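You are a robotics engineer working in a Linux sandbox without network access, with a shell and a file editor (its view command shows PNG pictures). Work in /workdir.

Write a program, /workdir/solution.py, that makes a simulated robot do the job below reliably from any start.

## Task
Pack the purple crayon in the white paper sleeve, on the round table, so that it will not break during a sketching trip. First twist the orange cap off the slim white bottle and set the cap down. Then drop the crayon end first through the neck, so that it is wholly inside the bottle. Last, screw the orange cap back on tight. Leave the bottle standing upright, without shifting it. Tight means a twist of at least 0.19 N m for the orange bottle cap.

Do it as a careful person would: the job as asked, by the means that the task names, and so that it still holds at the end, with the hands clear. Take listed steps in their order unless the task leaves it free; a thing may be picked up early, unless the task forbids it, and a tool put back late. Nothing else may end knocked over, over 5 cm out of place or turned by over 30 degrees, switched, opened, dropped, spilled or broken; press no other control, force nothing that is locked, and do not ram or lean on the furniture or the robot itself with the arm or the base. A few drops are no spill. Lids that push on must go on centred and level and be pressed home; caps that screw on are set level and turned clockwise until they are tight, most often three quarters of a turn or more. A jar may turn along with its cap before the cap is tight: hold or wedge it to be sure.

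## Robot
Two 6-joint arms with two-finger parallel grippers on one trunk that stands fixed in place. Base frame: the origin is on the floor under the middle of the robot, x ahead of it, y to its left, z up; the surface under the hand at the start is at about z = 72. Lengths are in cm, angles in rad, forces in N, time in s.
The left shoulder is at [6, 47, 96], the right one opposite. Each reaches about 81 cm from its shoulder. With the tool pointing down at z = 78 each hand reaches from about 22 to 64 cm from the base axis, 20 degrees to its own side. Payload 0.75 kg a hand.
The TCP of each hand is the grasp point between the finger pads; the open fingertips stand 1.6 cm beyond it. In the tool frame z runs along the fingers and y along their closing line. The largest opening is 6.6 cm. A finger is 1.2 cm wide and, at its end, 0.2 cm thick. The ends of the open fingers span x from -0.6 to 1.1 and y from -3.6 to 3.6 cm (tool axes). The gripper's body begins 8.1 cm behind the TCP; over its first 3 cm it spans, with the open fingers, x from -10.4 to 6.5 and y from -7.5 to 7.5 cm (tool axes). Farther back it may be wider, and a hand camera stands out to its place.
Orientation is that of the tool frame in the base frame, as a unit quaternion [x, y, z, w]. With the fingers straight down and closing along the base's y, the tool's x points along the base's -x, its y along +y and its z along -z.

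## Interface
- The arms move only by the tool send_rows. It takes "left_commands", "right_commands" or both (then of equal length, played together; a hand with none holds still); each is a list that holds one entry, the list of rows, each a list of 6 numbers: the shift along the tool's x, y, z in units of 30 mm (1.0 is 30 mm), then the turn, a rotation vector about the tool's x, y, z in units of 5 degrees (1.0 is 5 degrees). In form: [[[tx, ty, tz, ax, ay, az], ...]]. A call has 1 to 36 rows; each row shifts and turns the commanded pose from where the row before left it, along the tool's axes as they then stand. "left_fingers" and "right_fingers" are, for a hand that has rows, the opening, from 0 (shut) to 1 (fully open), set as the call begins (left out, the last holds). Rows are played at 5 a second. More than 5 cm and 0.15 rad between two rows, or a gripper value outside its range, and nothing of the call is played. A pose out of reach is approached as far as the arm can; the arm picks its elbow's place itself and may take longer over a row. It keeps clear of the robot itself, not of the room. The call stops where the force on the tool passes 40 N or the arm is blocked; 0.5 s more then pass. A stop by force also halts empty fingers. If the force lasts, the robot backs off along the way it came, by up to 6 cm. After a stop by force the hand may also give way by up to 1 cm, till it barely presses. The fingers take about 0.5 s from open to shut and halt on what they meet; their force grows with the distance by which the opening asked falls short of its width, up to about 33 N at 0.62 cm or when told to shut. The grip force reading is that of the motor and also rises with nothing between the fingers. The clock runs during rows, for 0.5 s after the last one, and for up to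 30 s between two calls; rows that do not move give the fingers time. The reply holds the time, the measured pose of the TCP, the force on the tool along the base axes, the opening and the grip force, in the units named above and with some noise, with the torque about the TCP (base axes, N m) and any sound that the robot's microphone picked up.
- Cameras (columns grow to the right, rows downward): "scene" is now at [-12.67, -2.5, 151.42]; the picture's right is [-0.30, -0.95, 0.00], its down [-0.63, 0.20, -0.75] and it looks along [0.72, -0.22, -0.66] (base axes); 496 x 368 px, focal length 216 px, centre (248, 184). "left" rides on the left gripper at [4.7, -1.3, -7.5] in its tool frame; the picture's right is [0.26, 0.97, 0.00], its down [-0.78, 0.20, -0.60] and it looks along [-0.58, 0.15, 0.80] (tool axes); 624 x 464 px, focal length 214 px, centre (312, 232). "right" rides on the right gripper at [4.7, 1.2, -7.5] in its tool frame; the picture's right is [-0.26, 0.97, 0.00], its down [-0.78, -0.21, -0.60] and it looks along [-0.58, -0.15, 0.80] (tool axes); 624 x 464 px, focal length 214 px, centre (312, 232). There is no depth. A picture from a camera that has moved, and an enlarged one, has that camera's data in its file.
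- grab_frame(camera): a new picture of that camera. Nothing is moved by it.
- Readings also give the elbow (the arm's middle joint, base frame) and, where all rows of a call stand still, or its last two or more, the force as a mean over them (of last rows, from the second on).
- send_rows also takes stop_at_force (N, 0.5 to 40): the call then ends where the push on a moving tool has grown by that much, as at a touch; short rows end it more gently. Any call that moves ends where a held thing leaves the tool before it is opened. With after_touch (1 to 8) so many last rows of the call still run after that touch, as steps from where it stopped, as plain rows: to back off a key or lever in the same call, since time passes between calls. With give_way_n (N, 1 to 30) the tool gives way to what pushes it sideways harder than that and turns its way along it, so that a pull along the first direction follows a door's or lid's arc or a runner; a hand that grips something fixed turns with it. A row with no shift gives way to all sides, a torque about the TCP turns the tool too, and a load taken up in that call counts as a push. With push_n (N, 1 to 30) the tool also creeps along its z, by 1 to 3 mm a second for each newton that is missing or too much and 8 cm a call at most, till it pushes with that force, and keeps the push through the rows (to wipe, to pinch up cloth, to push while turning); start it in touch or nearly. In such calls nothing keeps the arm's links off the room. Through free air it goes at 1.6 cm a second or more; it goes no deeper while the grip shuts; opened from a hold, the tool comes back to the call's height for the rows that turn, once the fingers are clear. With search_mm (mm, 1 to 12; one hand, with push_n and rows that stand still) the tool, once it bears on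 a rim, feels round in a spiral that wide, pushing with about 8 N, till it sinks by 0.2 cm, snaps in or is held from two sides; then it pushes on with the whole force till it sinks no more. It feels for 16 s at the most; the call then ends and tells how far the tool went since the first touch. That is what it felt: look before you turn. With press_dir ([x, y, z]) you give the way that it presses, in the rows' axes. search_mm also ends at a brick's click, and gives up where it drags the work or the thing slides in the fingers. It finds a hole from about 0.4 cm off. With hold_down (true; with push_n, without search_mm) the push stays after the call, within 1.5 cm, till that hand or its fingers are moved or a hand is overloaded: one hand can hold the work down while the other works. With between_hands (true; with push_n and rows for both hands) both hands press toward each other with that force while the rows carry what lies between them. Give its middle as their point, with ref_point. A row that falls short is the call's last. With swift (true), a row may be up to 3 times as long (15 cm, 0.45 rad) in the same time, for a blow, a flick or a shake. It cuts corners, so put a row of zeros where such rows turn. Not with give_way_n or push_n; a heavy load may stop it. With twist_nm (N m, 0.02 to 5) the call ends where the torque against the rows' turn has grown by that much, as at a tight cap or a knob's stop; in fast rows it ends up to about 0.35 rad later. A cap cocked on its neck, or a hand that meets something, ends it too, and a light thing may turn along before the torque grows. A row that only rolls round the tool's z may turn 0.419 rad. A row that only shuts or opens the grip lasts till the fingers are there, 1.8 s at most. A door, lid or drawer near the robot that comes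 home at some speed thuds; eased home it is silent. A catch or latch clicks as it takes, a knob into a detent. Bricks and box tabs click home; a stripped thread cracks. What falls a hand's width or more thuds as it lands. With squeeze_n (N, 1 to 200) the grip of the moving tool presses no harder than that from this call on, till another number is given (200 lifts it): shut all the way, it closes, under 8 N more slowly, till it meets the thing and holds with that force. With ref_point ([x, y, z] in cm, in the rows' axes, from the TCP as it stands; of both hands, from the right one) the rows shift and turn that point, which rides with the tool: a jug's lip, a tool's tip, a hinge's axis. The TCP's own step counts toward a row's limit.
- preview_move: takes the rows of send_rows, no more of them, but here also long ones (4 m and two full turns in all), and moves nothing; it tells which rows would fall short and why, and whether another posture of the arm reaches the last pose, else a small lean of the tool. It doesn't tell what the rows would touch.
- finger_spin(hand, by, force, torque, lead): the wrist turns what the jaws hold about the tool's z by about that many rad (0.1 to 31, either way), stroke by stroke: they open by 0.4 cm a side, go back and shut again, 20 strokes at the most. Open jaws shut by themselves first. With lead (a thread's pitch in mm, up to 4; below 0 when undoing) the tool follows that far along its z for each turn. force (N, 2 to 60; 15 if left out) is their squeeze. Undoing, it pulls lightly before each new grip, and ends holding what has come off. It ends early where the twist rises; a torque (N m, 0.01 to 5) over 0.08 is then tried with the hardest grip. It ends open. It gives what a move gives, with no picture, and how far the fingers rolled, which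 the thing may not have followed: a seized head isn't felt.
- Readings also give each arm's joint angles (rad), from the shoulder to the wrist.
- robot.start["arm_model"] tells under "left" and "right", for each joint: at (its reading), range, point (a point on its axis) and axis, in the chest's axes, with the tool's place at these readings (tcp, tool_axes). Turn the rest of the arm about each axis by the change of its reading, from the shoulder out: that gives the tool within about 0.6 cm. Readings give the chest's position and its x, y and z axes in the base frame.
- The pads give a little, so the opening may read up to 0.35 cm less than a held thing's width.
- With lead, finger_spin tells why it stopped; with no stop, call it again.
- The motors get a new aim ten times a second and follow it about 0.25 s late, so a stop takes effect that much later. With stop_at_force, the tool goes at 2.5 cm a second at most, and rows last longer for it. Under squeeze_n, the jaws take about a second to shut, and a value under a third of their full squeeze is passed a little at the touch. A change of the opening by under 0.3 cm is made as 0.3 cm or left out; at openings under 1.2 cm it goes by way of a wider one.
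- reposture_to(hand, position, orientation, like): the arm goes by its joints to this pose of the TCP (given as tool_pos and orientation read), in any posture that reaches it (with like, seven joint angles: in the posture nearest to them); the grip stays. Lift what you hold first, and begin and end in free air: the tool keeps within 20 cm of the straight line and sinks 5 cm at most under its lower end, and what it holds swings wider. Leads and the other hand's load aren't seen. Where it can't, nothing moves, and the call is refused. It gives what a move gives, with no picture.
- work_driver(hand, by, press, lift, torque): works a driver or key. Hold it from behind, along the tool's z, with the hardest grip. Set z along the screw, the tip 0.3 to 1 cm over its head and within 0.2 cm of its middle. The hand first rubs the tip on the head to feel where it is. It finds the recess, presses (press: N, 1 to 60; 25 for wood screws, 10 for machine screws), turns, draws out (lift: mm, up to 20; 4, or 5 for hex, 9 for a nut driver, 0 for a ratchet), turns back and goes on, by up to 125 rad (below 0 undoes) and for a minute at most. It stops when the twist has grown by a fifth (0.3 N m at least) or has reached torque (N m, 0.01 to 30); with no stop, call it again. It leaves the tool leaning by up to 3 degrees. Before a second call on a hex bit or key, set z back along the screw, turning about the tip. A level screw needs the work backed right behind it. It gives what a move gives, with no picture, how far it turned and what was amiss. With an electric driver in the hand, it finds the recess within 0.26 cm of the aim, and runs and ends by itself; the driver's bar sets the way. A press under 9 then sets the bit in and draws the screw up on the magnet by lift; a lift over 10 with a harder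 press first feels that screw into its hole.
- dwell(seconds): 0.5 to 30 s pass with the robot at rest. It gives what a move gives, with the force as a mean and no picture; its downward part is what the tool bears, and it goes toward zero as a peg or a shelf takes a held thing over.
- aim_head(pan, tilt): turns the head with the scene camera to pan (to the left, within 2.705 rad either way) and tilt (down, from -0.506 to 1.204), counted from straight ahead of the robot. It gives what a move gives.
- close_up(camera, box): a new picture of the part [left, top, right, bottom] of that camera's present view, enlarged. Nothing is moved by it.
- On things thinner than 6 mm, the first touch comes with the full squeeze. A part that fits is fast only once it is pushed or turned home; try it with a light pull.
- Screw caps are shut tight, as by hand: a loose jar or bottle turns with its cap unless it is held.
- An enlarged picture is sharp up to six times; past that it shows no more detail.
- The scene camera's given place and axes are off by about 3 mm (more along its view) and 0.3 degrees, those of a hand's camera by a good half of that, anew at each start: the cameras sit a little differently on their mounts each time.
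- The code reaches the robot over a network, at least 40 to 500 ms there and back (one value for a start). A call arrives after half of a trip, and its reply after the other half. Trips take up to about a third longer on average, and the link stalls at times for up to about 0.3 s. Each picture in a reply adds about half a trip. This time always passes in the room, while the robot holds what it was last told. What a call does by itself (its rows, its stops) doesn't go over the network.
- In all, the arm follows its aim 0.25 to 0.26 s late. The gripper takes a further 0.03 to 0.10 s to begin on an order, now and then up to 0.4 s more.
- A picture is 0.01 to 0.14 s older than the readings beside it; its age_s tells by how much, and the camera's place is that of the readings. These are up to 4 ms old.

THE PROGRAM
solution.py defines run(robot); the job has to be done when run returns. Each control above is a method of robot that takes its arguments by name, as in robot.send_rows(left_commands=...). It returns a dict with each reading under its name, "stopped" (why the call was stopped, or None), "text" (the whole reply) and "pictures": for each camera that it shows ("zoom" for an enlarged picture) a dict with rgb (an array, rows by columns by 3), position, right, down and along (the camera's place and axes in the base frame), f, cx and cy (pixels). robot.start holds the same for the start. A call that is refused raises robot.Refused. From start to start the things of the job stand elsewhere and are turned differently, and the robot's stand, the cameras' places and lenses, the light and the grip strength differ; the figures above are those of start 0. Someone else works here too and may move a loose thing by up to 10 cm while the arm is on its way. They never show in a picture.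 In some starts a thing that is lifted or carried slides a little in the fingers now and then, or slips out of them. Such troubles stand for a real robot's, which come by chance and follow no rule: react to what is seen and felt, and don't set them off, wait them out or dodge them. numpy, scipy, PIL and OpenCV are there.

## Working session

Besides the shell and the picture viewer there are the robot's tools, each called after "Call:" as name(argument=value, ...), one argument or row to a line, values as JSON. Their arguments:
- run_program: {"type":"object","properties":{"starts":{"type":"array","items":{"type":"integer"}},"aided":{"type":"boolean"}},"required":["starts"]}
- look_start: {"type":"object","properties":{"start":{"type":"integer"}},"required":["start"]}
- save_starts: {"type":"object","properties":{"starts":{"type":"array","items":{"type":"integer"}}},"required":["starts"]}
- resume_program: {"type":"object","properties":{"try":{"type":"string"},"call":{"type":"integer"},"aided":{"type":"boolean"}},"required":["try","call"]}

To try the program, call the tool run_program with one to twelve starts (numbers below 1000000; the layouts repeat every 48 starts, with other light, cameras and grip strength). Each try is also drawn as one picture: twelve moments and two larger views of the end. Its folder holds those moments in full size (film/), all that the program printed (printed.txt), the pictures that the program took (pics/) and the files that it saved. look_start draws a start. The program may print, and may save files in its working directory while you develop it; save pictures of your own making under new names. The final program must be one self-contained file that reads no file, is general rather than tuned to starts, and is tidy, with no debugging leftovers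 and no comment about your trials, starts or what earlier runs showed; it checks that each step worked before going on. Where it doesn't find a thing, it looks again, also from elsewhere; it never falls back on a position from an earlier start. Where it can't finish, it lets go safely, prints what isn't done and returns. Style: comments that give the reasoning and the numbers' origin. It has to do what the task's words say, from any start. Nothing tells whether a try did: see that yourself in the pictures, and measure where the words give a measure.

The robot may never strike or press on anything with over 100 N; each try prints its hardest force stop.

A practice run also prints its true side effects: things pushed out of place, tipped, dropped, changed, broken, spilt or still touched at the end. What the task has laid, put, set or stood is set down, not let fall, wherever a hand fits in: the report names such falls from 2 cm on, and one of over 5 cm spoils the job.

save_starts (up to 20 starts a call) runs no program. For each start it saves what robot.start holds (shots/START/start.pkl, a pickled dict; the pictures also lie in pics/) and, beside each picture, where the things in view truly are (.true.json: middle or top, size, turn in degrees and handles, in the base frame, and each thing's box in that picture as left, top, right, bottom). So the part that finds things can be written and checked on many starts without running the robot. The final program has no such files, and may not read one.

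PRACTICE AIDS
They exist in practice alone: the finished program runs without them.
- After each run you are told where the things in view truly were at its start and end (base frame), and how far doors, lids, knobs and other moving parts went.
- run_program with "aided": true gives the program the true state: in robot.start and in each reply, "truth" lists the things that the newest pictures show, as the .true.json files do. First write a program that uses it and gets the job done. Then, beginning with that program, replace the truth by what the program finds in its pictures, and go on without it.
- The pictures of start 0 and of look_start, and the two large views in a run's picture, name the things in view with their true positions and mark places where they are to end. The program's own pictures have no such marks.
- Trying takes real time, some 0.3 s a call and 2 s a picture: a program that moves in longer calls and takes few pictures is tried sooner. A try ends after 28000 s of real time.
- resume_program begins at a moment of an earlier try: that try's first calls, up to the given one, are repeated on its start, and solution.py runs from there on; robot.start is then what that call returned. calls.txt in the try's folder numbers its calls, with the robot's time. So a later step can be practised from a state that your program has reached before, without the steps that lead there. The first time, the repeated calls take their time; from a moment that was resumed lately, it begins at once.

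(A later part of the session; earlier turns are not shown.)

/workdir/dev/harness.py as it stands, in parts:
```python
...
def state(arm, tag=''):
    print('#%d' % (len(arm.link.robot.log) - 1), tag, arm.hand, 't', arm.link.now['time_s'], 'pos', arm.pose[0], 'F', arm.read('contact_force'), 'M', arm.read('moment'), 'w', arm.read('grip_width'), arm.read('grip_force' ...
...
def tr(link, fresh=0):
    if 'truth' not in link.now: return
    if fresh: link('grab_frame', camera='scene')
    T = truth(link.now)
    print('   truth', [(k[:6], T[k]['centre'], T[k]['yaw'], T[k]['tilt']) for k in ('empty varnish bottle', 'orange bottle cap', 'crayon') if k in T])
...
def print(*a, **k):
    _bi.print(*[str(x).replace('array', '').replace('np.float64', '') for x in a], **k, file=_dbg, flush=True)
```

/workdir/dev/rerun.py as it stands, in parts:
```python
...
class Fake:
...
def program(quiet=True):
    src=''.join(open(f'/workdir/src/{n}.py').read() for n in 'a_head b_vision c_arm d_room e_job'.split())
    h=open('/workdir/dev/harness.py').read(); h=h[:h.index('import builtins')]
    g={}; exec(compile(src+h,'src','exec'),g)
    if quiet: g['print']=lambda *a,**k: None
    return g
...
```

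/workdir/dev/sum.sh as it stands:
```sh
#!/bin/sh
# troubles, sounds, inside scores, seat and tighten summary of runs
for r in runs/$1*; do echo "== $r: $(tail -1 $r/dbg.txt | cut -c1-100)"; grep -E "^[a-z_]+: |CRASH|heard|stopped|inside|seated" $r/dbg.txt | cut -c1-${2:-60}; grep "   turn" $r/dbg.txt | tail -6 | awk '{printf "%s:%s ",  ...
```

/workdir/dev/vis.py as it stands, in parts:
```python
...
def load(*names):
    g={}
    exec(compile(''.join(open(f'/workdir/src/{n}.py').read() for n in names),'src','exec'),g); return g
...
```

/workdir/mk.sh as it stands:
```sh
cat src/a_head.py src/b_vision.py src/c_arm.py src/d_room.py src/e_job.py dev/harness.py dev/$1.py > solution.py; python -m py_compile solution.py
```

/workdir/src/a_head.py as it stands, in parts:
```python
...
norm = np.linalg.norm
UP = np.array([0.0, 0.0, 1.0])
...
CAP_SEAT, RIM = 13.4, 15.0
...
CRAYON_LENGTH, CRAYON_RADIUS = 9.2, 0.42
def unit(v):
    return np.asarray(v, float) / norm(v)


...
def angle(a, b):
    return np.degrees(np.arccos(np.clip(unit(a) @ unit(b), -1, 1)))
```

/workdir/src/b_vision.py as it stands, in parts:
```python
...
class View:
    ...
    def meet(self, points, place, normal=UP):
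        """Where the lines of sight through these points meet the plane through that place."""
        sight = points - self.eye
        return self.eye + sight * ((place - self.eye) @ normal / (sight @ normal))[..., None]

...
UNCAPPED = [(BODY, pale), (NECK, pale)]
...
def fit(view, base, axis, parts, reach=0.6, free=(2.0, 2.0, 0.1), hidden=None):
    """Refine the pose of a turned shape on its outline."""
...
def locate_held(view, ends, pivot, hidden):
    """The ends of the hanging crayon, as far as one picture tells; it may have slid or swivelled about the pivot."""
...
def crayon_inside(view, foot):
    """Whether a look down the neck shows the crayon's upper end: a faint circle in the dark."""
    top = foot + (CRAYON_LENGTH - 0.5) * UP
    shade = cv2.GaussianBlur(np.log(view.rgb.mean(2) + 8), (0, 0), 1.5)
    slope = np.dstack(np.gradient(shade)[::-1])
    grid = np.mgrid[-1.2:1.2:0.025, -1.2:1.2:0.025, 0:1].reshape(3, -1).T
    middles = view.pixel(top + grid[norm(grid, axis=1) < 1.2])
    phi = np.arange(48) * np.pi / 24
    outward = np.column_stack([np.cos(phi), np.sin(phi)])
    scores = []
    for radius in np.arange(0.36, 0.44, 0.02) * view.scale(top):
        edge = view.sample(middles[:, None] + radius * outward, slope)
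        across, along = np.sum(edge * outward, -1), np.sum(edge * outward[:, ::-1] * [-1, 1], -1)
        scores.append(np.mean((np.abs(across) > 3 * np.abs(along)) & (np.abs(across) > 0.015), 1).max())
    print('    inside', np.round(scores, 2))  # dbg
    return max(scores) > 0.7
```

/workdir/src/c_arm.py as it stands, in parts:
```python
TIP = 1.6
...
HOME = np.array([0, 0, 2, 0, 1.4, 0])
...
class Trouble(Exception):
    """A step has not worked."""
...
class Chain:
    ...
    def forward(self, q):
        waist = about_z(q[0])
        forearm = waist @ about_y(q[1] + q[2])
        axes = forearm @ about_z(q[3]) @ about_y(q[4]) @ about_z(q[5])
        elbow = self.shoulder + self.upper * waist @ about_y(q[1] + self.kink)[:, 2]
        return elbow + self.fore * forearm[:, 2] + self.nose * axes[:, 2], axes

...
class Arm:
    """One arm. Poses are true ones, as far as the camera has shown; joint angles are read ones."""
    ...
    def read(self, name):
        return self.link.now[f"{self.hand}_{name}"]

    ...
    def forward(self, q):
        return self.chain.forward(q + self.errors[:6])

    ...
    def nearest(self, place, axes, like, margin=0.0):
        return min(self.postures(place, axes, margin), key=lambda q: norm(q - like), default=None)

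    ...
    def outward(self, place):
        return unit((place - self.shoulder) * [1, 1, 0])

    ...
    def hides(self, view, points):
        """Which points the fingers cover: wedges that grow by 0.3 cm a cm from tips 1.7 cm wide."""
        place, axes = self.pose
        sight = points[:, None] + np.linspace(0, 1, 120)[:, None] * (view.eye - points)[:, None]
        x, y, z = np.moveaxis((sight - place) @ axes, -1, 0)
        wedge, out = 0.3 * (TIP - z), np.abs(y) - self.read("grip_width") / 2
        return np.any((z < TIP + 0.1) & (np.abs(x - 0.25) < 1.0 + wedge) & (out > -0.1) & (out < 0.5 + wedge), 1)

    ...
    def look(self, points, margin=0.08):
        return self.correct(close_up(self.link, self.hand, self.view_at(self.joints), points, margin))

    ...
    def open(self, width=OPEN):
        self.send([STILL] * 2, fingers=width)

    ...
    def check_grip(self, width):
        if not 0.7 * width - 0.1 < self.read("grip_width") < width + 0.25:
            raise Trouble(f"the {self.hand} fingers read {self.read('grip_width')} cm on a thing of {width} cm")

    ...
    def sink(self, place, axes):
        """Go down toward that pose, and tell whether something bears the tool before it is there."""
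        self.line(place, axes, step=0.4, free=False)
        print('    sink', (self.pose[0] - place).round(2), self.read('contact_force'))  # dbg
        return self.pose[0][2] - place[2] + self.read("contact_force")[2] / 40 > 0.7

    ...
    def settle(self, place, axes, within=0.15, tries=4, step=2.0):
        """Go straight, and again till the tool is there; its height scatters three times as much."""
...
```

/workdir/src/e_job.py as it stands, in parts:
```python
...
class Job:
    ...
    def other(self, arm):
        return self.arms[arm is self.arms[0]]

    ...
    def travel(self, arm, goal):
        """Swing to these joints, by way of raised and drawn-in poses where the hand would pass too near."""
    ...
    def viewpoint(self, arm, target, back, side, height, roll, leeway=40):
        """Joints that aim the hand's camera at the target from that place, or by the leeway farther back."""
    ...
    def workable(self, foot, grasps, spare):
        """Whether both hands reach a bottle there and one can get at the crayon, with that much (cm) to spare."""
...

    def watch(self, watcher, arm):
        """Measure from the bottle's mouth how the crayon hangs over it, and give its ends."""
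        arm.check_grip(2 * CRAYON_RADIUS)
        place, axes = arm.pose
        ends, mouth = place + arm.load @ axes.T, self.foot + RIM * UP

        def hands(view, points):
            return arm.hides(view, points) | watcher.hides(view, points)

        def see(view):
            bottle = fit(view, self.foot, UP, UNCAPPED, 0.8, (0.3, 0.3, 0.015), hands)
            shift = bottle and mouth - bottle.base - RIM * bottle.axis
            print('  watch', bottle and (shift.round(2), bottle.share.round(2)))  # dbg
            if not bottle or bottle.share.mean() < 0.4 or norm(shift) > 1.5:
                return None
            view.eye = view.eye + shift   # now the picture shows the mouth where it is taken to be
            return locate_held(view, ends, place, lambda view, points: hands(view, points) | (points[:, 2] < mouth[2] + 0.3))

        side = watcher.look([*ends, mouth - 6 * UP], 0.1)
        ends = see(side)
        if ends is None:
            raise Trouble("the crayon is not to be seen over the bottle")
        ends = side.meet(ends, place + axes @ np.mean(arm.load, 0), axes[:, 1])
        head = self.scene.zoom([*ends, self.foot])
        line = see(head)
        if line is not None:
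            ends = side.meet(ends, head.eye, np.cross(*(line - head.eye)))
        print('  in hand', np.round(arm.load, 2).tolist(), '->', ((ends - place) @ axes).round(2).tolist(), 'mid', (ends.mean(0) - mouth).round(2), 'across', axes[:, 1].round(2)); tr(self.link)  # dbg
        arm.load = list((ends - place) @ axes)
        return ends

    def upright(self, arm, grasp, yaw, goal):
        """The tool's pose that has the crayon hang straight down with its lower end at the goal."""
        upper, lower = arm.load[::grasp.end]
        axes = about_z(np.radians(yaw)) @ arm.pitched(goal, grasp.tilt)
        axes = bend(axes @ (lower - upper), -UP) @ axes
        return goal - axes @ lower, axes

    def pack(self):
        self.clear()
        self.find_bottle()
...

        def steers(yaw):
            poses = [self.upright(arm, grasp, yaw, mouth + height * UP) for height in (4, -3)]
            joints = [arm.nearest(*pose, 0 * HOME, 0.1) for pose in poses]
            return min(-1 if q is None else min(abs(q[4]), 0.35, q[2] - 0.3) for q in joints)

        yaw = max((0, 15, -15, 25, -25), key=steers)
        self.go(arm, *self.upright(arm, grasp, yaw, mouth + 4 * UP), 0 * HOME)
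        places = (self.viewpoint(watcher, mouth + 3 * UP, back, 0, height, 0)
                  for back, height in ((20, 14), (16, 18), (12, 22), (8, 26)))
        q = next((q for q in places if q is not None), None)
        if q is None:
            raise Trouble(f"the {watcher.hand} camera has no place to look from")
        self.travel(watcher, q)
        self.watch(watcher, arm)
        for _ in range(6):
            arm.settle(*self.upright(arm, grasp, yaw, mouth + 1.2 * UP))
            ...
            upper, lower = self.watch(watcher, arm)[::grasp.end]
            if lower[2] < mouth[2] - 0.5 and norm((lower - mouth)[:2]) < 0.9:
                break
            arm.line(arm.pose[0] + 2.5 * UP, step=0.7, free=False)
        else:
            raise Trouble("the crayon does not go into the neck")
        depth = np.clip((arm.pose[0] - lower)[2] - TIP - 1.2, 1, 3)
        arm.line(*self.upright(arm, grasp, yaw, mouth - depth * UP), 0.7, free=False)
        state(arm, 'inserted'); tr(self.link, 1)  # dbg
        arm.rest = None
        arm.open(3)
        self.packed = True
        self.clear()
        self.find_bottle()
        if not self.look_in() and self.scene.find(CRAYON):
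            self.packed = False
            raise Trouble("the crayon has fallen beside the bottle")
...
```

```bash
cd /workdir; cp -r src old/src_0410; cat > dev/an30.py <<'EOF'
import sys; sys.path.insert(0,'/workdir/dev')
from rerun import *
g=program(); globals().update({k:v for k,v in g.items() if not k.startswith('__') and k!='print'})
rb=Fake('029_start16'); job=Job(rb); job.packed=True
Gr=namedtuple('Gr','tilt end')
for x in range(22,52,4):
  for y in range(0,26,4):
    foot=np.array([x,y,72.]); job.foot=foot
    if not job.workable(foot,[],0): continue
    mouth=foot+RIM*UP
    out=[]
    for arm in job.arms:
        w=job.other(arm)
        arm.load=[np.array([5.2,0,3.0]),np.array([-3.3,0,-0.4])]; w.load=[]
        gr=Gr(22,-1)
        def steers(yaw):
            poses=[job.upright(arm,gr,yaw,mouth+h*UP) for h in (4,-3)]
            js=[arm.nearest(*p,0*HOME,0.1) for p in poses]
            return min(-1 if q is None else min(abs(q[4]),0.35,q[2]-0.3) for q in js)
        yaw=max((0,15,-15,25,-25),key=steers)
        pose=job.upright(arm,gr,yaw,mouth+1.2*UP)
        Arm.pose=property(lambda s,arm=arm,pose=pose: pose if s is arm else s.forward(s.joints))
        s=''
        for a in range(-75,76,15):
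            r=np.radians(a); o=w.outward(mouth); e=-o*np.cos(r)+np.cross(UP,o)*np.sin(r)
            k=next((i for i,(d,h) in enumerate(((20,14),(16,18),(24,12))) if job.viewpoint(w,mouth+3*UP,d*np.cos(r),d*np.sin(r),h,0,1) is not None),None)
            ang=angle(e,-pose[1][:,2]*[1,1,0])
            s+= '.' if k is None else ('x' if ang<50 else str(k))
        out.append('%s yaw %3d %.2f %s'%(arm.hand[0],yaw,steers(yaw),s))
    print(x,y,' | '.join(out))
EOF
python dev/an30.py
```

```text
22 0 l yaw   0 0.35 .000000002. | r yaw   0 0.35 .200000000.
22 4 l yaw   0 0.35 .000000002. | r yaw  15 0.35 20000000000
22 8 l yaw   0 0.35 ..00000002. | r yaw  15 0.35 20000000000
22 12 l yaw   0 0.35 ..0000000.. | r yaw  15 0.35 20000000000
22 16 l yaw   0 0.35 ..2000002.. | r yaw  15 0.35 20000000000
22 20 l yaw   0 0.35 ...00000... | r yaw  25 0.35 20000000000
22 24 l yaw  15 0.35 ...20002... | r yaw  25 0.35 20000000000
26 0 l yaw   0 0.35 .000000022. | r yaw   0 0.35 .220000000.
26 4 l yaw   0 0.35 .000000022. | r yaw  15 0.35 22000000000
26 8 l yaw   0 0.35 ..0000002.. | r yaw  15 0.35 22000000000
26 12 l yaw   0 0.35 ..0000002.. | r yaw  15 0.35 22000000000
26 16 l yaw   0 0.35 ..2000002.. | r yaw  25 0.35 20000000000
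26 20 l yaw   0 0.35 ...00000... | r yaw  25 0.35 20000000000
26 24 l yaw   0 0.35 ...20002... | r yaw  25 0.35 22000000000
30 0 l yaw   0 0.35 .00000002.. | r yaw   0 0.35 ..20000000.
30 4 l yaw   0 0.35 ..0000002.. | r yaw  15 0.35 .200000000.
30 8 l yaw   0 0.35 ..0000002.. | r yaw  15 0.35 .2000000000
30 12 l yaw   0 0.35 ..2000002.. | r yaw  15 0.35 .2000000000
30 16 l yaw   0 0.35 ...000002.. | r yaw  25 0.35 22000000000
30 20 l yaw   0 0.35 ...20002... | r yaw  25 0.35 .2000000000
34 0 l yaw  15 0.35 .0000022... | r yaw  15 0.35 .220000000.
34 4 l yaw   0 0.35 ..0000022.. | r yaw  15 0.35 .220000000.
34 8 l yaw   0 0.35 ..0000022.. | r yaw  15 0.35 .220000000.
34 12 l yaw   0 0.35 ..2000022.. | r yaw  15 0.35 .2200000000
34 16 l yaw   0 0.35 ...00002... | r yaw  25 0.35 .2000000000
34 20 l yaw   0 0.35 ...20002... | r yaw  25 0.35 .2000000000
38 0 l yaw  15 0.35 ..00002.... | r yaw  15 0.35 ..2000000..
38 4 l yaw  15 0.35 ..00002.... | r yaw  15 0.35 ..20000000.
38 8 l yaw   0 0.35 ..200002... | r yaw  15 0.35 ..20000000.
38 12 l yaw   0 0.35 ...00002... | r yaw  25 0.35 .2200000000
38 16 l yaw   0 0.35 ...20002... | r yaw  25 0.35 .2200000000
38 20 l yaw   0 0.35 ...20002... | r yaw  25 0.35 ..200000000
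42 4 l yaw  15 0.35 ..00002.... | r yaw  15 0.35 ..22000002.
42 8 l yaw   0 0.35 ..200022... | r yaw  15 0.35 ..22000000.
42 12 l yaw   0 0.35 ...00022... | r yaw  25 0.35 ..20000000.
42 16 l yaw   0 0.35 ...2002.... | r yaw  25 0.35 ..20000000.
46 8 l yaw  15 0.35 ...002..... | r yaw  25 0.35 ..20000002.
46 12 l yaw   0 0.35 ...2002.... | r yaw  25 0.35 ..20000000.
46 16 l yaw   0 0.35 ...2002.... | r yaw  25 0.35 ..22000000.
50 12 l yaw  15 0.35 ...202..... | r yaw  25 0.35 ..22000002.
```

```bash
cd /workdir; python - <<'EOF'
s=open('src/e_job.py').read()
a=s.index('    def watch(self, watcher, arm):'); b=s.index('    def upright(')
s=s[:a]+'''    def watch(self, watcher, arm):
        """One look at the crayon over the bottle: the view, and the crayon's ends as far as it tells."""
        arm.check_grip(2 * CRAYON_RADIUS)
        place, axes = arm.pose
        ends, mouth = place + arm.load @ axes.T, self.foot + RIM * UP

        def hands(view, points):
            return arm.hides(view, points) | watcher.hides(view, points)

        view = watcher.look([*ends, mouth - 6 * UP], 0.1)
        bottle = fit(view, self.foot, UP, UNCAPPED, 0.8, (0.3, 0.3, 0.015), hands)
        shift = bottle and mouth - bottle.base - RIM * bottle.axis
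        print('  watch', bottle and (shift.round(2), bottle.share.round(2)))  # dbg
        if not bottle or bottle.share.mean() < 0.4 or norm(shift) > 1.5:
            raise Trouble(f"the {watcher.hand} camera does not make out the bottle's mouth")
        view.eye = view.eye + shift   # now the picture shows the mouth where it is taken to be
        seen = locate_held(view, ends, place, lambda view, points: hands(view, points) | (points[:, 2] < mouth[2] + 0.3))
        if seen is None:
            raise Trouble("the crayon is not to be seen over the bottle")
        return view, view.meet(seen, ends[0], (view.eye - mouth) * [1, 1, 0])

    def gauge(self, watcher, arm, stands):
        """Measure the crayon's ends in depth too, by looks from both stands; the watcher is at the first."""
        first, line = self.watch(watcher, arm)
        stands.reverse()
        self.travel(watcher, stands[0])
        second, ends = self.watch(watcher, arm)
        ends = second.meet(ends, first.eye, np.cross(*(line - first.eye)))
        place, axes = arm.pose
        print('  in hand', np.round(arm.load, 2).tolist(), '->', ((ends - place) @ axes).round(2).tolist(), 'mid', (ends.mean(0) - self.foot - RIM * UP).round(2), 'lean', np.degrees(unit(ends[1] - ends[0])[:2]).round(1), 'cross', round(angle((first.eye - place) * [1, 1, 0], (second.eye - place) * [1, 1, 0]))); tr(self.link, 1)  # dbg
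        arm.load = list((ends - place) @ axes)
        return ends

    def stands(self, watcher):
        """Two postures from which the camera sees the mouth, as far round from each other as the arm gets."""
        found = []
        for a in np.radians(np.arange(-45, 46, 7.5)):
            ways = (self.viewpoint(watcher, self.foot + (RIM + 3) * UP, far * np.cos(a), far * np.sin(a), height, 0, 1)
                    for far, height in ((20, 14), (24, 12), (16, 18)))
            found += [q for q in ways if q is not None][:1]
        if len(found) < 4:
            raise Trouble(f"the {watcher.hand} camera has no room to look from two sides")
        return [found[0], found[-1]]

'''+s[b:]
a=s.index('        places = (self.viewpoint(watcher, mouth + 3 * UP, back'); b=s.index("        state(arm, 'inserted')")
s=s[:a]+'''        stands = self.stands(watcher)
        self.travel(watcher, stands[0])
        self.gauge(watcher, arm, stands)
        for _ in range(6):
            arm.settle(*self.upright(arm, grasp, yaw, mouth + 1.2 * UP))
            lower = self.gauge(watcher, arm, stands)[::grasp.end][1]
            if norm((lower - mouth)[:2]) > 0.25:
                continue
            self.touched = True
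            if not arm.sink(*self.upright(arm, grasp, yaw, mouth - 1.3 * UP)):
                lower = self.watch(watcher, arm)[1][::grasp.end][1]
                print('  dipped', (lower - mouth).round(2)); tr(self.link, 1)  # dbg
                if lower[2] < mouth[2] - 0.6 and norm((lower - mouth)[:2]) < 0.8:
                    break
            arm.line(arm.pose[0] + 2.5 * UP, step=0.7, free=False)
        else:
            raise Trouble("the crayon does not go into the neck")
        depth = np.clip((arm.pose[0] - lower)[2] - TIP - 1.2, 1.3, 3)
        arm.line(*self.upright(arm, grasp, yaw, mouth - depth * UP), 0.7, free=False)
'''+s[b:]
open('src/e_job.py','w').write(s)
s=open('src/b_vision.py').read()
s=s.replace("return max(scores) > 0.7","return max(scores) > 0.62")
open('src/b_vision.py','w').write(s)
EOF
sh mk.sh full
```

```text
(no output)
```

Call:
run_program(
  starts=[16,4],
  aided=true,
)

```text
start 16: the program ran to its end; ended at 331 s after 246 calls; force stops 0; side effects: none; picture: runs/030_start16/film.png
truly, at the start (base frame, cm): empty varnish bottle middle [47.0, -26.9, 79.5], turned 22.0 degrees; crayon middle [40.4, 5.2, 72.4], turned -135.0 degrees; orange bottle cap middle [47.0, -26.9, 86.6], turned 22.0 degrees; tube cap middle [54.7, -49.0, 73.1], turned 130.0 degrees; paint tube middle [51.1, -52.1, 72.7], turned 130.0 degrees; white bottle cap middle [26.4, -43.6, 73.1], turned -135.0 degrees; water tub middle [36.2, -62.5, 78.2], turned -153.0 degrees; tube cap middle [56.2, -50.8, 73.1], turned 130.0 degrees; paint tube middle [52.6, -53.8, 72.7], turned 130.0 degrees; paint tube middle [61.7, -42.4, 72.7], turned 131.0 degrees; tube cap middle [57.8, -52.5, 73.1], turned 130.0 degrees; paint tube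 middle [54.2, -55.6, 72.7], turned 130.0 degrees; narrow white paintbrush middle [58.6, 7.6, 79.2], turned -157.0 degrees; paint tube middle [63.1, -44.3, 72.7], turned 131.0 degrees; tube cap middle [65.3, -39.3, 73.1], turned 131.0 degrees; tube cap middle [59.2, -54.5, 73.1], turned 130.0 degrees
truly, at the end (base frame, cm): empty varnish bottle middle [47.3, -26.7, 79.5], turned 29.0 degrees; crayon middle [47.7, -26.8, 77.0], turned -7.0 degrees; orange bottle cap middle [47.3, -26.7, 86.6], turned -125.0 degrees; white bottle cap middle [26.4, -43.6, 73.1], turned -135.0 degrees; water tub middle [36.2, -62.5, 78.2], turned -153.0 degrees; paint tube middle [51.1, -52.1, 72.7], turned 130.0 degrees; tube cap middle [54.7, -49.0, 73.1], turned 130.0 degrees; paint tube middle [52.6, -53.8, 72.7], turned 130.0 degrees
truly, parts that move: charcoal box tray slides from 0 (shut) to 82 (open) mm: 0 at the start, 0 to 0 on the way, 0 at the end

start 4: the program ran to its end; ended at 334 s after 211 calls; force stops 0; side effects: none; picture: runs/030_start4/film.png
truly, at the start (base frame, cm): empty varnish bottle middle [38.8, -19.6, 79.5], turned 82.0 degrees; crayon middle [40.7, 4.8, 72.4], turned -97.0 degrees; orange bottle cap middle [38.8, -19.6, 86.6], turned 82.0 degrees; narrow white paintbrush middle [62.2, 4.0, 79.2], turned -157.0 degrees; wide orange flat paintbrush middle [65.4, 11.1, 83.9], turned -107.0 degrees; black round paintbrush middle [67.0, 1.4, 84.4], turned -153.0 degrees; capped round paintbrush middle [68.4, 2.9, 85.7], turned -147.0 degrees; wide white paintbrush middle [65.2, 4.1, 79.3], turned -138.0 degrees; fine round paintbrush middle [67.3, 2.5, 83.2], turned -130.0 degrees; dark flat paintbrush middle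 [66.9, 9.7, 83.5], turned -115.0 degrees; brown round paintbrush middle [67.7, 2.9, 82.8], turned -130.0 degrees; small dark flat paintbrush middle [66.5, 8.9, 81.7], turned -114.0 degrees
truly, at the end (base frame, cm): empty varnish bottle middle [38.8, -19.9, 79.5], turned 84.0 degrees; crayon middle [38.8, -19.9, 77.0], turned 34.0 degrees; orange bottle cap middle [38.8, -19.9, 86.6], turned -59.0 degrees; white bottle cap middle [30.0, -47.1, 73.1], turned -135.0 degrees; water tub middle [39.8, -66.0, 78.2], turned -153.0 degrees
```

```bash
cd /workdir; sh dev/sum.sh 030; for r in runs/030*; do grep -A1 -E "in hand|dipped|inserted" $r/dbg.txt | grep -v "^--" | cut -c1-200; done
```

```text
== runs/030_start16: The crayon is packed and the cap is tight.
  #140 send_rows None ['heard: thud']
    inside [0.85 1.   1.   1.   0.77]
#179 seated 13.59 right t 233.9 pos [ 38.93 -18.48  87.75] F
4.28:0.19 4.36:0.20 4.44:0.22 4.52:0.28 4.60:0.37 4.68:0.41 
== runs/030_start4: The crayon is packed and the cap is tight.
pack: the crayon is not where it was
  #135 send_rows None ['heard: thud']
    inside [0.9  1.   1.   0.94 0.71]
#178 seated 13.52 right t 280.7 pos [ 39.02 -20.09  87.75] F
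3.08:0.10 3.38:0.13 3.68:0.09 3.98:0.10 4.28:0.13 4.58:0.40 
  in hand [[5.48, -0.0, 3.2], [-3.07, -0.0, -0.21]] -> [[5.68, -0.67, 3.57], [-2.63, -0.54, 0.26]] mid [-0.26 -0.64  9.19] lean [0.6 1.2] cross 52
   truth [('empty ', [39.0, -17.9, 79.5], 45.0, 0), ('orange', [45.5, -31.3, 73.2], 138.0, 0), ('crayon', [38.8, -18.5, 96.3], 66.0, 91)]
  in hand [[5.68, -0.67, 3.57], [-2.63, -0.54, 0.26]] -> [[5.65, -0.58, 3.58], [-2.77, -0.5, 0.21]] mid [ 0.06 -0.02  5.75] lean [ 0.2 -0.2] cross 51
   truth [('empty ', [39.0, -17.9, 79.5], 45.0, 0), ('orange', [45.5, -31.3, 73.2], 138.0, 0), ('crayon', [39.1, -17.9, 92.8], -14.0, 90)]
  dipped [-0.03 -0.06 -1.4 ]
   truth [('empty ', [39.0, -17.9, 79.5], 45.0, 0), ('orange', [45.5, -31.3, 73.2], 138.0, 0), ('crayon', [39.0, -17.9, 90.3], -11.0, 90)]
#138 inserted left t 181.4 pos [ 38.05 -17.49  90.53] F [-2.8, 5.6, 0.4] M [0.08, -0.18, 0.32] w 0.72 10.6 q [1.241, 0.908, 0.0, 1.037, -1.401, 0.511, 1.623]
   truth [('empty ', [39.0, -17.9, 79.5], 45.0, 0), ('orange', [45.5, -31.3, 73.2], 138.0, 0), ('crayon', [39.0, -17.9, 88.5], -33.0, 89)]
  in hand [[4.59, -0.0, 4.2], [-3.32, -0.0, -0.49]] -> [[4.57, -0.18, 4.09], [-3.3, -0.17, -0.62]] mid [-0.11  0.01  7.87] lean [1.1 0.1] cross 59
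   truth [('empty ', [38.8, -19.7, 79.5], 84.0, 0), ('orange', [45.2, -33.2, 73.2], -179.0, 0), ('crayon', [38.7, -19.8, 94.9], 9.0, 91)]
  in hand [[4.57, -0.18, 4.09], [-3.3, -0.17, -0.62]] -> [[4.7, -0.23, 4.06], [-3.13, -0.2, -0.6]] mid [-0.06  0.01  5.72] lean [0. 0.] cross 60
   truth [('empty ', [38.8, -19.7, 79.5], 84.0, 0), ('orange', [45.2, -33.2, 73.2], -179.0, 0), ('crayon', [38.8, -19.7, 92.8], 66.0, 90)]
  dipped [-0.1  -0.05 -1.85]
   truth [('empty ', [38.8, -19.7, 79.5], 84.0, 0), ('orange', [45.2, -33.2, 73.2], -179.0, 0), ('crayon', [38.8, -19.7, 90.0], 26.0, 90)]
#133 inserted right t 207.9 pos [ 38.27 -20.89  89.96] F [2.0, 2.3, -1.9] M [-0.13, 0.06, -0.15] w 0.69 21.3 q [0.503, 0.093, 0.0, 2.466, -0.777, -0.539, 0.501]
   truth [('empty ', [38.8, -19.7, 79.5], 84.0, 0), ('orange', [45.2, -33.2, 73.2], -179.0, 0), ('crayon', [38.8, -19.7, 88.4], 24.0, 90)]
```

Call:
run_program(
  starts=[8,10,13,17,19,20,23,24,25,26],
  aided=true,
)

```text
start 8: the program ran to its end; ended at 302 s after 233 calls; force stops 0; side effects: none; picture: runs/031_start8/film.png
truly, at the start (base frame, cm): empty varnish bottle middle [53.5, -15.4, 79.5], turned 75.0 degrees; crayon middle [45.2, 15.4, 72.4], turned -115.0 degrees; orange bottle cap middle [53.5, -15.4, 86.6], turned 75.0 degrees; white bottle cap middle [30.0, -40.0, 73.1], turned -135.0 degrees; narrow white paintbrush middle [62.2, 11.1, 79.2], turned -157.0 degrees
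truly, at the end (base frame, cm): empty varnish bottle middle [53.7, -15.3, 79.5], turned 82.0 degrees; crayon middle [53.5, -15.2, 77.0], turned 43.0 degrees; white bottle cap middle [30.0, -40.0, 73.1], turned -135.0 degrees; water tub middle [39.8, -59.0, 78.2], turned -153.0 degrees; orange bottle cap middle [53.7, -15.3, 86.6], turned -65.0 degrees; paint tube middle [54.6, -48.5, 72.7], turned 130.0 degrees
truly, parts that move: charcoal box tray slides from 0 (shut) to 82 (open) mm: 0 at the start, 0 to 0 on the way, 0 at the end

start 10: the program ran to its end; ended at 292 s after 193 calls; force stops 0; side effects: none; picture: runs/031_start10/film.png
truly, at the start (base frame, cm): empty varnish bottle middle [36.7, -15.6, 79.5], turned 69.0 degrees; crayon middle [49.6, 2.8, 72.4], turned -30.0 degrees; orange bottle cap middle [36.7, -15.6, 86.6], turned 69.0 degrees; white bottle cap middle [30.0, -47.1, 73.1], turned -135.0 degrees; narrow white paintbrush middle [62.2, 4.0, 79.2], turned -157.0 degrees; wide orange flat paintbrush middle [65.4, 11.1, 83.9], turned -107.0 degrees; black round paintbrush middle [67.0, 1.4, 84.4], turned -153.0 degrees; capped round paintbrush middle [68.4, 2.9, 85.7], turned -147.0 degrees; wide white paintbrush middle [65.2, 4.1, 79.3], turned -138.0 degrees; dark flat paintbrush middle [66.9, 9.7, 83.5], turned -115.0 degrees; fine round paintbrush middle [67.3, 2.5, 83.2], turned -130.0 degrees; small dark flat paintbrush middle [66.5, 8.9, 81.7], turned -114.0 degrees; brown round paintbrush middle [67.7, 2.9, 82.8], turned -130.0 degrees; medium flat paintbrush middle [67.2, 7.9, 82.1], turned -99.0 degrees
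truly, at the end (base frame, cm): empty varnish bottle middle [36.7, -16.2, 79.5], turned 68.0 degrees; crayon middle [36.4, -16.2, 77.0], turned -17.0 degrees; orange bottle cap middle [36.7, -16.2, 86.6], turned -76.0 degrees; white bottle cap middle [30.0, -47.1, 73.1], turned -135.0 degrees; water tub middle [39.7, -66.0, 78.2], turned -153.0 degrees

start 13: the program ran to its end; ended at 326 s after 200 calls; force stops 0; side effects: none; picture: runs/031_start13/film.png
truly, at the start (base frame, cm): empty varnish bottle middle [41.5, -10.8, 79.5], turned -142.0 degrees; crayon middle [48.8, 3.0, 72.4], turned -17.0 degrees; orange bottle cap middle [41.5, -10.8, 86.6], turned -142.0 degrees
truly, at the end (base frame, cm): empty varnish bottle middle [41.4, -10.9, 79.5], turned -127.0 degrees; crayon middle [41.3, -11.3, 77.0], turned 66.0 degrees; white bottle cap middle [33.5, -43.6, 73.1], turned -135.0 degrees; orange bottle cap middle [41.4, -10.9, 86.6], turned 54.0 degrees; water tub middle [43.3, -62.5, 78.2], turned -153.0 degrees

start 17: the program ran to its end; ended at 287 s after 199 calls; force stops 0; side effects: none; picture: runs/031_start17/film.png
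truly, at the start (base frame, cm): empty varnish bottle middle [44.5, -10.5, 79.5], turned -29.0 degrees; crayon middle [32.9, -6.2, 72.4], turned -58.0 degrees; orange bottle cap middle [44.5, -10.5, 86.6], turned -29.0 degrees; narrow white paintbrush middle [58.6, 7.6, 79.2], turned -157.0 degrees; wide orange flat paintbrush middle [61.9, 14.6, 83.9], turned -107.0 degrees; white bottle cap middle [26.4, -43.6, 73.1], turned -135.0 degrees; black round paintbrush middle [63.5, 4.9, 84.4], turned -153.0 degrees; capped round paintbrush middle [64.9, 6.4, 85.7], turned -147.0 degrees; dark flat paintbrush middle [63.4, 13.2, 83.5], turned -115.0 degrees; wide white paintbrush middle [61.6, 7.6, 79.3], turned -138.0 degrees; fine round paintbrush middle [63.8, 6.0, 83.2], turned -130.0 degrees; small dark flat paintbrush middle [62.9, 12.4, 81.7], turned -114.0 degrees; medium flat paintbrush middle [63.7, 11.4, 82.1], turned -99.0 degrees; brown round paintbrush middle [64.2, 6.4, 82.8], turned -130.0 degrees; orange round paintbrush middle [65.0, 8.5, 84.0], turned -142.0 degrees; red brush pot middle [59.7, 9.0, 77.0], turned -135.0 degrees
truly, at the end (base frame, cm): empty varnish bottle middle [44.8, -10.5, 79.5], turned -28.0 degrees; crayon middle [44.8, -10.2, 77.0], turned -92.0 degrees; white bottle cap middle [26.4, -43.6, 73.1], turned -135.0 degrees; water tub middle [36.2, -62.5, 78.2], turned -153.0 degrees; orange bottle cap middle [44.8, -10.5, 86.6], turned -170.0 degrees; paint tube middle [51.1, -52.1, 72.7], turned 130.0 degrees
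truly, parts that move: charcoal box tray slides from 0 (shut) to 82 (open) mm: 0 at the start, 0 to 0 on the way, 0 at the end

start 19: the program ran to its end; ended at 276 s after 197 calls; force stops 0; side effects: none; picture: runs/031_start19/film.png
truly, at the start (base frame, cm): empty varnish bottle middle [36.3, -16.0, 79.5], turned 129.0 degrees; crayon middle [45.2, 4.0, 72.4], turned -52.0 degrees; orange bottle cap middle [36.3, -16.0, 86.6], turned 129.0 degrees; white bottle cap middle [33.5, -43.6, 73.1], turned -135.0 degrees; narrow white paintbrush middle [65.7, 7.6, 79.2], turned -157.0 degrees
truly, at the end (base frame, cm): empty varnish bottle middle [36.2, -16.5, 79.5], turned 128.0 degrees; crayon middle [36.1, -16.5, 77.0], turned -29.0 degrees; orange bottle cap middle [36.2, -16.5, 86.6], turned -15.0 degrees; white bottle cap middle [33.5, -43.6, 73.1], turned -135.0 degrees; water tub middle [43.3, -62.5, 78.2], turned -153.0 degrees

start 20: the program ran to its end; ended at 369 s after 259 calls; force stops 0; side effects: none; picture: runs/031_start20/film.png
truly, at the start (base frame, cm): empty varnish bottle middle [55.9, -9.8, 79.5], turned 86.0 degrees; crayon middle [36.1, -5.4, 72.4], turned -148.0 degrees; orange bottle cap middle [55.9, -9.8, 86.6], turned 86.0 degrees; white bottle cap middle [33.5, -43.6, 73.1], turned -135.0 degrees
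truly, at the end (base frame, cm): empty varnish bottle middle [55.9, -9.9, 79.5], turned 89.0 degrees; crayon middle [56.0, -9.6, 77.0], turned -119.0 degrees; white bottle cap middle [33.5, -43.6, 73.1], turned -135.0 degrees; water tub middle [43.3, -62.5, 78.2], turned -153.0 degrees
truly, parts that move: charcoal box tray slides from 0 (shut) to 82 (open) mm: 0 at the start, 0 to 0 on the way, 0 at the end

start 23: the program ran to its end; ended at 427 s after 324 calls; force stops 0; side effects: none; picture: runs/031_start23/film.png
truly, at the start (base frame, cm): empty varnish bottle middle [56.6, -12.5, 79.5], turned 24.0 degrees; crayon middle [38.1, 7.1, 72.4], turned -179.0 degrees; orange bottle cap middle [56.6, -12.5, 86.6], turned 24.0 degrees; white bottle cap middle [30.0, -40.0, 73.1], turned -135.0 degrees
truly, at the end (base frame, cm): empty varnish bottle middle [56.9, -12.4, 79.5], turned 34.0 degrees; crayon middle [43.2, 0.3, 72.4], turned -178.0 degrees; white bottle cap middle [30.0, -40.0, 73.1], turned -135.0 degrees; orange bottle cap middle [38.2, -25.8, 73.2], turned 146.0 degrees; water tub middle [39.7, -59.0, 78.2], turned -153.0 degrees; paint tube middle [54.6, -48.5, 72.7], turned 130.0 degrees
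truly, parts that move: charcoal box tray slides from 0 (shut) to 82 (open) mm: 0 at the start, 0 to 0 on the way, 0 at the end

start 24: the program ran to its end; ended at 503 s after 323 calls; force stops 0; side effects: none; picture: runs/031_start24/film.png
truly, at the start (base frame, cm): empty varnish bottle middle [43.7, -20.8, 79.5], turned 170.0 degrees; crayon middle [42.6, 10.4, 72.4], turned 154.0 degrees; orange bottle cap middle [43.7, -20.8, 86.6], turned 170.0 degrees; narrow white paintbrush middle [62.2, 11.1, 79.2], turned -157.0 degrees; black round paintbrush middle [67.0, 8.5, 84.4], turned -153.0 degrees; capped round paintbrush middle [68.4, 10.0, 85.7], turned -147.0 degrees; wide orange flat paintbrush middle [65.4, 18.1, 83.9], turned -107.0 degrees; white bottle cap middle [30.0, -40.0, 73.1], turned -135.0 degrees; wide white paintbrush middle [65.2, 11.2, 79.3], turned -138.0 degrees
truly, at the end (base frame, cm): empty varnish bottle middle [43.9, -20.7, 79.5], turned -179.0 degrees; crayon middle [47.6, 14.7, 72.4], turned 150.0 degrees; white bottle cap middle [30.0, -40.0, 73.1], turned -135.0 degrees; water tub middle [39.7, -59.0, 78.2], turned -153.0 degrees; orange bottle cap middle [47.1, -30.3, 73.2], turned -79.0 degrees
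truly, parts that move: charcoal box tray slides from 0 (shut) to 82 (open) mm: 0 at the start, 0 to 0 on the way, 0 at the end

start 25: the program ran to its end; ended at 331 s after 244 calls; force stops 0; side effects: none; picture: runs/031_start25/film.png
truly, at the start (base frame, cm): empty varnish bottle middle [40.7, -22.3, 79.5], turned 52.0 degrees; crayon middle [44.1, -4.0, 72.4], turned 51.0 degrees; orange bottle cap middle [40.7, -22.3, 86.6], turned 52.0 degrees; wide orange flat paintbrush middle [61.9, 14.6, 83.9], turned -107.0 degrees
truly, at the end (base frame, cm): empty varnish bottle middle [40.9, -22.3, 79.5], turned 64.0 degrees; crayon middle [41.0, -22.5, 77.0], turned 80.0 degrees; orange bottle cap middle [40.9, -22.3, 86.6], turned -94.0 degrees; white bottle cap middle [26.4, -43.6, 73.1], turned -135.0 degrees; water tub middle [36.2, -62.5, 78.2], turned -153.0 degrees; paint tube middle [51.1, -52.1, 72.7], turned 130.0 degrees; tube cap middle [54.7, -49.0, 73.1], turned 130.0 degrees; paint tube middle [52.6, -53.8, 72.7], turned 130.0 degrees
truly, parts that move: charcoal box tray slides from 0 (shut) to 82 (open) mm: 0 at the start, 0 to 0 on the way, 0 at the end

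start 26: the program ran to its end; ended at 346 s after 240 calls; force stops 0; side effects: none; picture: runs/031_start26/film.png
truly, at the start (base frame, cm): empty varnish bottle middle [50.2, -17.0, 79.5], turned 134.0 degrees; crayon middle [36.4, -11.0, 72.4], turned 130.0 degrees; orange bottle cap middle [50.2, -17.0, 86.6], turned 134.0 degrees; white bottle cap middle [30.0, -47.1, 73.1], turned -135.0 degrees; narrow white paintbrush middle [62.2, 4.0, 79.2], turned -157.0 degrees; tube cap middle [58.2, -52.6, 73.1], turned 130.0 degrees; paint tube middle [54.6, -55.6, 72.7], turned 130.0 degrees; water tub middle [39.7, -66.0, 78.2], turned -153.0 degrees; wide orange flat paintbrush middle [65.4, 11.1, 83.9], turned -107.0 degrees; black round paintbrush middle [67.0, 1.4, 84.4], turned -153.0 degrees; paint tube middle [65.2, -46.0, 72.7], turned 131.0 degrees; tube cap middle [59.8, -54.3, 73.1], turned 130.0 degrees; capped round paintbrush middle [68.4, 2.9, 85.7], turned -147.0 degrees; wide white paintbrush middle [65.2, 4.1, 79.3], turned -138.0 degrees; paint tube middle [56.2, -57.4, 72.7], turned 130.0 degrees; dark flat paintbrush middle [66.9, 9.7, 83.5], turned -115.0 degrees
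truly, at the end (base frame, cm): empty varnish bottle middle [50.4, -16.7, 79.5], turned 133.0 degrees; crayon middle [50.5, -16.6, 77.0], turned 125.0 degrees; white bottle cap middle [30.0, -47.1, 73.1], turned -135.0 degrees; orange bottle cap middle [50.4, -16.7, 86.6], turned -14.0 degrees; water tub middle [39.7, -66.0, 78.2], turned -153.0 degrees
truly, parts that move: charcoal box tray slides from 0 (shut) to 82 (open) mm: 0 at the start, 0 to 0 on the way, 0 at the end
```

```bash
cd /workdir; sh dev/sum.sh 031 110
```

```text
== runs/031_start10: The crayon is packed and the cap is tight.
  #123 send_rows None ['heard: thud']
    inside [0.71 0.94 1.   0.96 0.92]
#160 seated 13.42 right t 240.4 pos [ 37.44 -16.45  87.59] F [1.3, 1.1, 0.8] M [0.15, 0.09, 0.02] w 2.98 33.0 
3.60:0.07 3.90:0.02 4.20:0.07 4.50:0.29 4.58:0.34 4.66:0.44 
== runs/031_start13: The crayon is packed and the cap is tight.
  #124 send_rows None ['heard: thud']
    inside [0.83 1.   0.96 0.92 0.92]
#165 seated 13.64 right t 267.1 pos [ 41.61 -10.78  87.7 ] F [9.6, 9.9, 7.7] M [-0.26, 0.24, 0.02] w 2.92 33.0
3.68:0.08 3.98:0.05 4.28:0.05 4.58:0.08 4.88:0.27 4.96:0.41 
== runs/031_start17: The crayon is packed and the cap is tight.
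  #124 send_rows None ['heard: thud']
    inside [0.85 0.94 0.88 0.92 0.96]
#165 seated 13.73 right t 236.7 pos [ 45.81 -10.28  87.91] F [1.7, 1.5, 5.3] M [-0.06, -0.13, -0.01] w 2.93 32
3.60:0.07 3.90:0.02 4.20:0.08 4.50:0.23 4.58:0.34 4.66:0.39 
== runs/031_start19: The crayon is packed and the cap is tight.
  #123 send_rows None ['heard: thud']
    inside [0.77 1.   1.   0.94 0.96]
#164 seated 13.42 right t 227.4 pos [ 36.62 -16.11  87.31] F [-2.3, -1.8, 1.0] M [-0.15, 0.0, -0.01] w 2.99 31
3.38:0.07 3.68:0.03 3.98:0.04 4.28:0.11 4.58:0.36 4.66:0.40 
== runs/031_start20: The crayon is packed and the cap is tight.
pack: the crayon is not where it was
  #157 send_rows None ['heard: thud']
    inside [0.92 1.   1.   1.   0.92]
#196 seated 13.64 right t 273.6 pos [ 49.94 -11.61  87.77] F [-9.2, -6.3, 1.4] M [0.11, -0.31, -0.02] w 2.92 3
4.20:0.13 4.50:0.17 4.58:0.22 4.66:0.24 4.74:0.29 4.82:0.38 
== runs/031_start23: Not done: drop the crayon in; screw the cap on tight
pack: the crayon is not to be seen over the bottle
pack: the crayon is not to be seen over the bottle
pack: the crayon is not where it was
pack: the crayon is not to be seen over the bottle
pack: the crayon is not to be seen over the bottle

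== runs/031_start24: Not done: drop the crayon in; screw the cap on tight
pack: the crayon is not where it was
pack: the crayon is not to be seen over the bottle
pack: the crayon is not to be seen over the bottle
pack: the crayon is not to be seen over the bottle
pack: the crayon is not to be seen over the bottle

== runs/031_start25: The crayon is packed and the cap is tight.
  #144 send_rows None ['heard: thud']
    inside [0.92 1.   0.94 0.85 0.88]
#185 seated 13.47 right t 243.9 pos [ 36.08 -19.07  87.67] F [-1.4, -2.1, 3.3] M [0.11, -0.04, 0.0] w 2.91 31.
3.60:0.14 3.90:0.07 4.20:0.06 4.50:0.26 4.58:0.33 4.66:0.43 
== runs/031_start26: The crayon is packed and the cap is tight.
  #139 send_rows None ['heard: thud']
    inside [0.83 0.9  1.   0.94 0.75]
#177 seated 13.49 right t 250.7 pos [ 47.47 -13.41  87.33] F [-10.7, -9.1, -4.4] M [0.45, -0.35, 0.07] w 2.93 
3.60:0.07 3.90:0.08 4.20:0.09 4.50:0.27 4.58:0.31 4.66:0.38 
== runs/031_start8: The crayon is packed and the cap is tight.
  #142 send_rows None ['heard: thud']
    inside [0.79 0.94 0.94 0.92 0.85]
#181 seated 13.64 right t 227.7 pos [ 48.59 -11.46  87.45] F [13.0, 11.7, 9.7] M [-0.34, 0.46, -0.04] w 2.94 3
3.16:0.03 3.46:0.04 3.76:0.09 4.06:0.09 4.36:0.12 4.66:0.43 
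```

```bash
cd /workdir; for s in 23 24; do grep -E "watch|held|in hand|^grasp|^pack|^#.*crayon" runs/031_start$s/dbg.txt | cut -c1-200 | head -14; done; python - <<'EOF'
import pickle
for s in (23,24):
    log=pickle.load(open(f'/workdir/runs/031_start{s}/log.pkl','rb'))
    print([(i,e[2].get('camera')) for i,e in enumerate(log) if e[0]=='close_up' and 90<i<190])
EOF
```

```text
grasp left 0.125 22 1 10.827342916072999
#117 crayon left t 153.6 pos [40.08  7.17 73.79] F [4.2, -2.4, 5.6] M [0.09, 0.21, -0.03] w 0.68 26.0 q [0.742, 1.138, 0.0, 0.803, 0.3, 1.522, 0.668]
  watch (([-0.04,  0.21, -0.08]), ([1.  , 0.73]))
    held [-0.15  0.    0.  ] [0.68 0.22 0.69]
  watch (([ 0.08,  0.09, -0.12]), ([1.  , 0.79]))
    held [ 0.   -0.24  0.  ] [0.87 0.56 0.5 ]
  in hand [[-3.06, 0.0, 0.18], [5.5, 0.0, 3.54]] -> [[-2.96, 0.29, -0.02], [5.46, 0.23, 3.41]] mid [-0.2   0.23  9.42] lean [ 0.2 -1.5] cross 37
  watch (([ 0.11,  0.09, -0.14]), ([1.  , 0.84]))
    held [0. 0. 0.] [0.94 0.48 1.  ]
  watch (([-0.02,  0.24, -0.07]), ([1.  , 0.81]))
    held [-0.15  0.12  0.  ] [1.   0.88 1.  ]
  in hand [[-2.96, 0.29, -0.02], [5.46, 0.23, 3.41]] -> [[-2.97, 0.34, -0.01], [5.39, 0.29, 3.43]] mid [ 0.04 -0.03  5.59] lean [ 0.  -0.2] cross 37
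  watch (([-0.03,  0.22, -0.09]), ([0.98, 0.51]))
    held [-0.9   0.24  0.06] [0.12 0.69 0.  ]
grasp left 0.45833334 22 -1 20.146790326356683
pack: the crayon is not where it was
grasp left 1.4583334 22 -1 25.990231511538177
#130 crayon left t 193.0 pos [45.23 16.89 73.61] F [-2.6, 1.8, 4.0] M [0.31, 0.1, 0.09] w 0.65 23.9 q [0.714, 0.668, 0.0, 1.82, -0.506, 0.312, -2.588]
  watch (([-0.02,  0.18, -0.05]), ([1.  , 0.66]))
    held [-0.45 -0.24  0.03] [0.93 0.47 0.7 ]
  watch (([0.22, 0.31, 0.13]), ([1.  , 0.77]))
    held [-0.45 -0.24  0.03] [0.94 0.51 0.29]
  in hand [[4.89, -0.0, 3.32], [-3.59, -0.0, -0.25]] -> [[5.27, -0.04, 3.63], [-3.26, -0.03, 0.23]] mid [ 0.01 -0.25  9.32] lean [0.6 0.3] cross 44
  watch (([0.23, 0.3 , 0.14]), ([1.  , 0.85]))
    held [0. 0. 0.] [0.58 0.67 0.88]
  watch (([-0.02,  0.17, -0.07]), ([1.  , 0.73]))
    held [0. 0. 0.] [0.79 0.83 0.91]
  in hand [[5.27, -0.04, 3.63], [-3.26, -0.03, 0.23]] -> [[5.06, -0.03, 3.55], [-3.35, -0.05, 0.2]] mid [-0.01 -0.02  6.07] lean [-0.1 -0.2] cross 44
[(102, 'scene'), (103, 'scene'), (104, 'scene'), (105, 'scene'), (107, 'scene'), (108, 'scene'), (110, 'left'), (112, 'left'), (123, 'right'), (126, 'right'), (130, 'right'), (132, 'right'), (135, 'right'), (148, 'scene'), (149, 'scene'), (150, 'scene'), (152, 'scene'), (153, 'scene'), (155, 'left'), (157, 'left'), (168, 'right'), (171, 'right'), (174, 'right'), (176, 'right'), (179, 'right')]
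[(103, 'scene'), (104, 'scene'), (105, 'scene'), (106, 'scene'), (108, 'scene'), (109, 'scene'), (111, 'left'), (113, 'left'), (116, 'scene'), (117, 'scene'), (118, 'scene'), (120, 'scene'), (121, 'scene'), (123, 'left'), (125, 'left'), (137, 'right'), (139, 'right'), (143, 'right'), (145, 'right'), (148, 'right'), (161, 'scene'), (162, 'scene'), (163, 'scene'), (165, 'scene'), (166, 'scene'), (168, 'left'), (170, 'left'), (183, 'right'), (185, 'right'), (188, 'right')]
```

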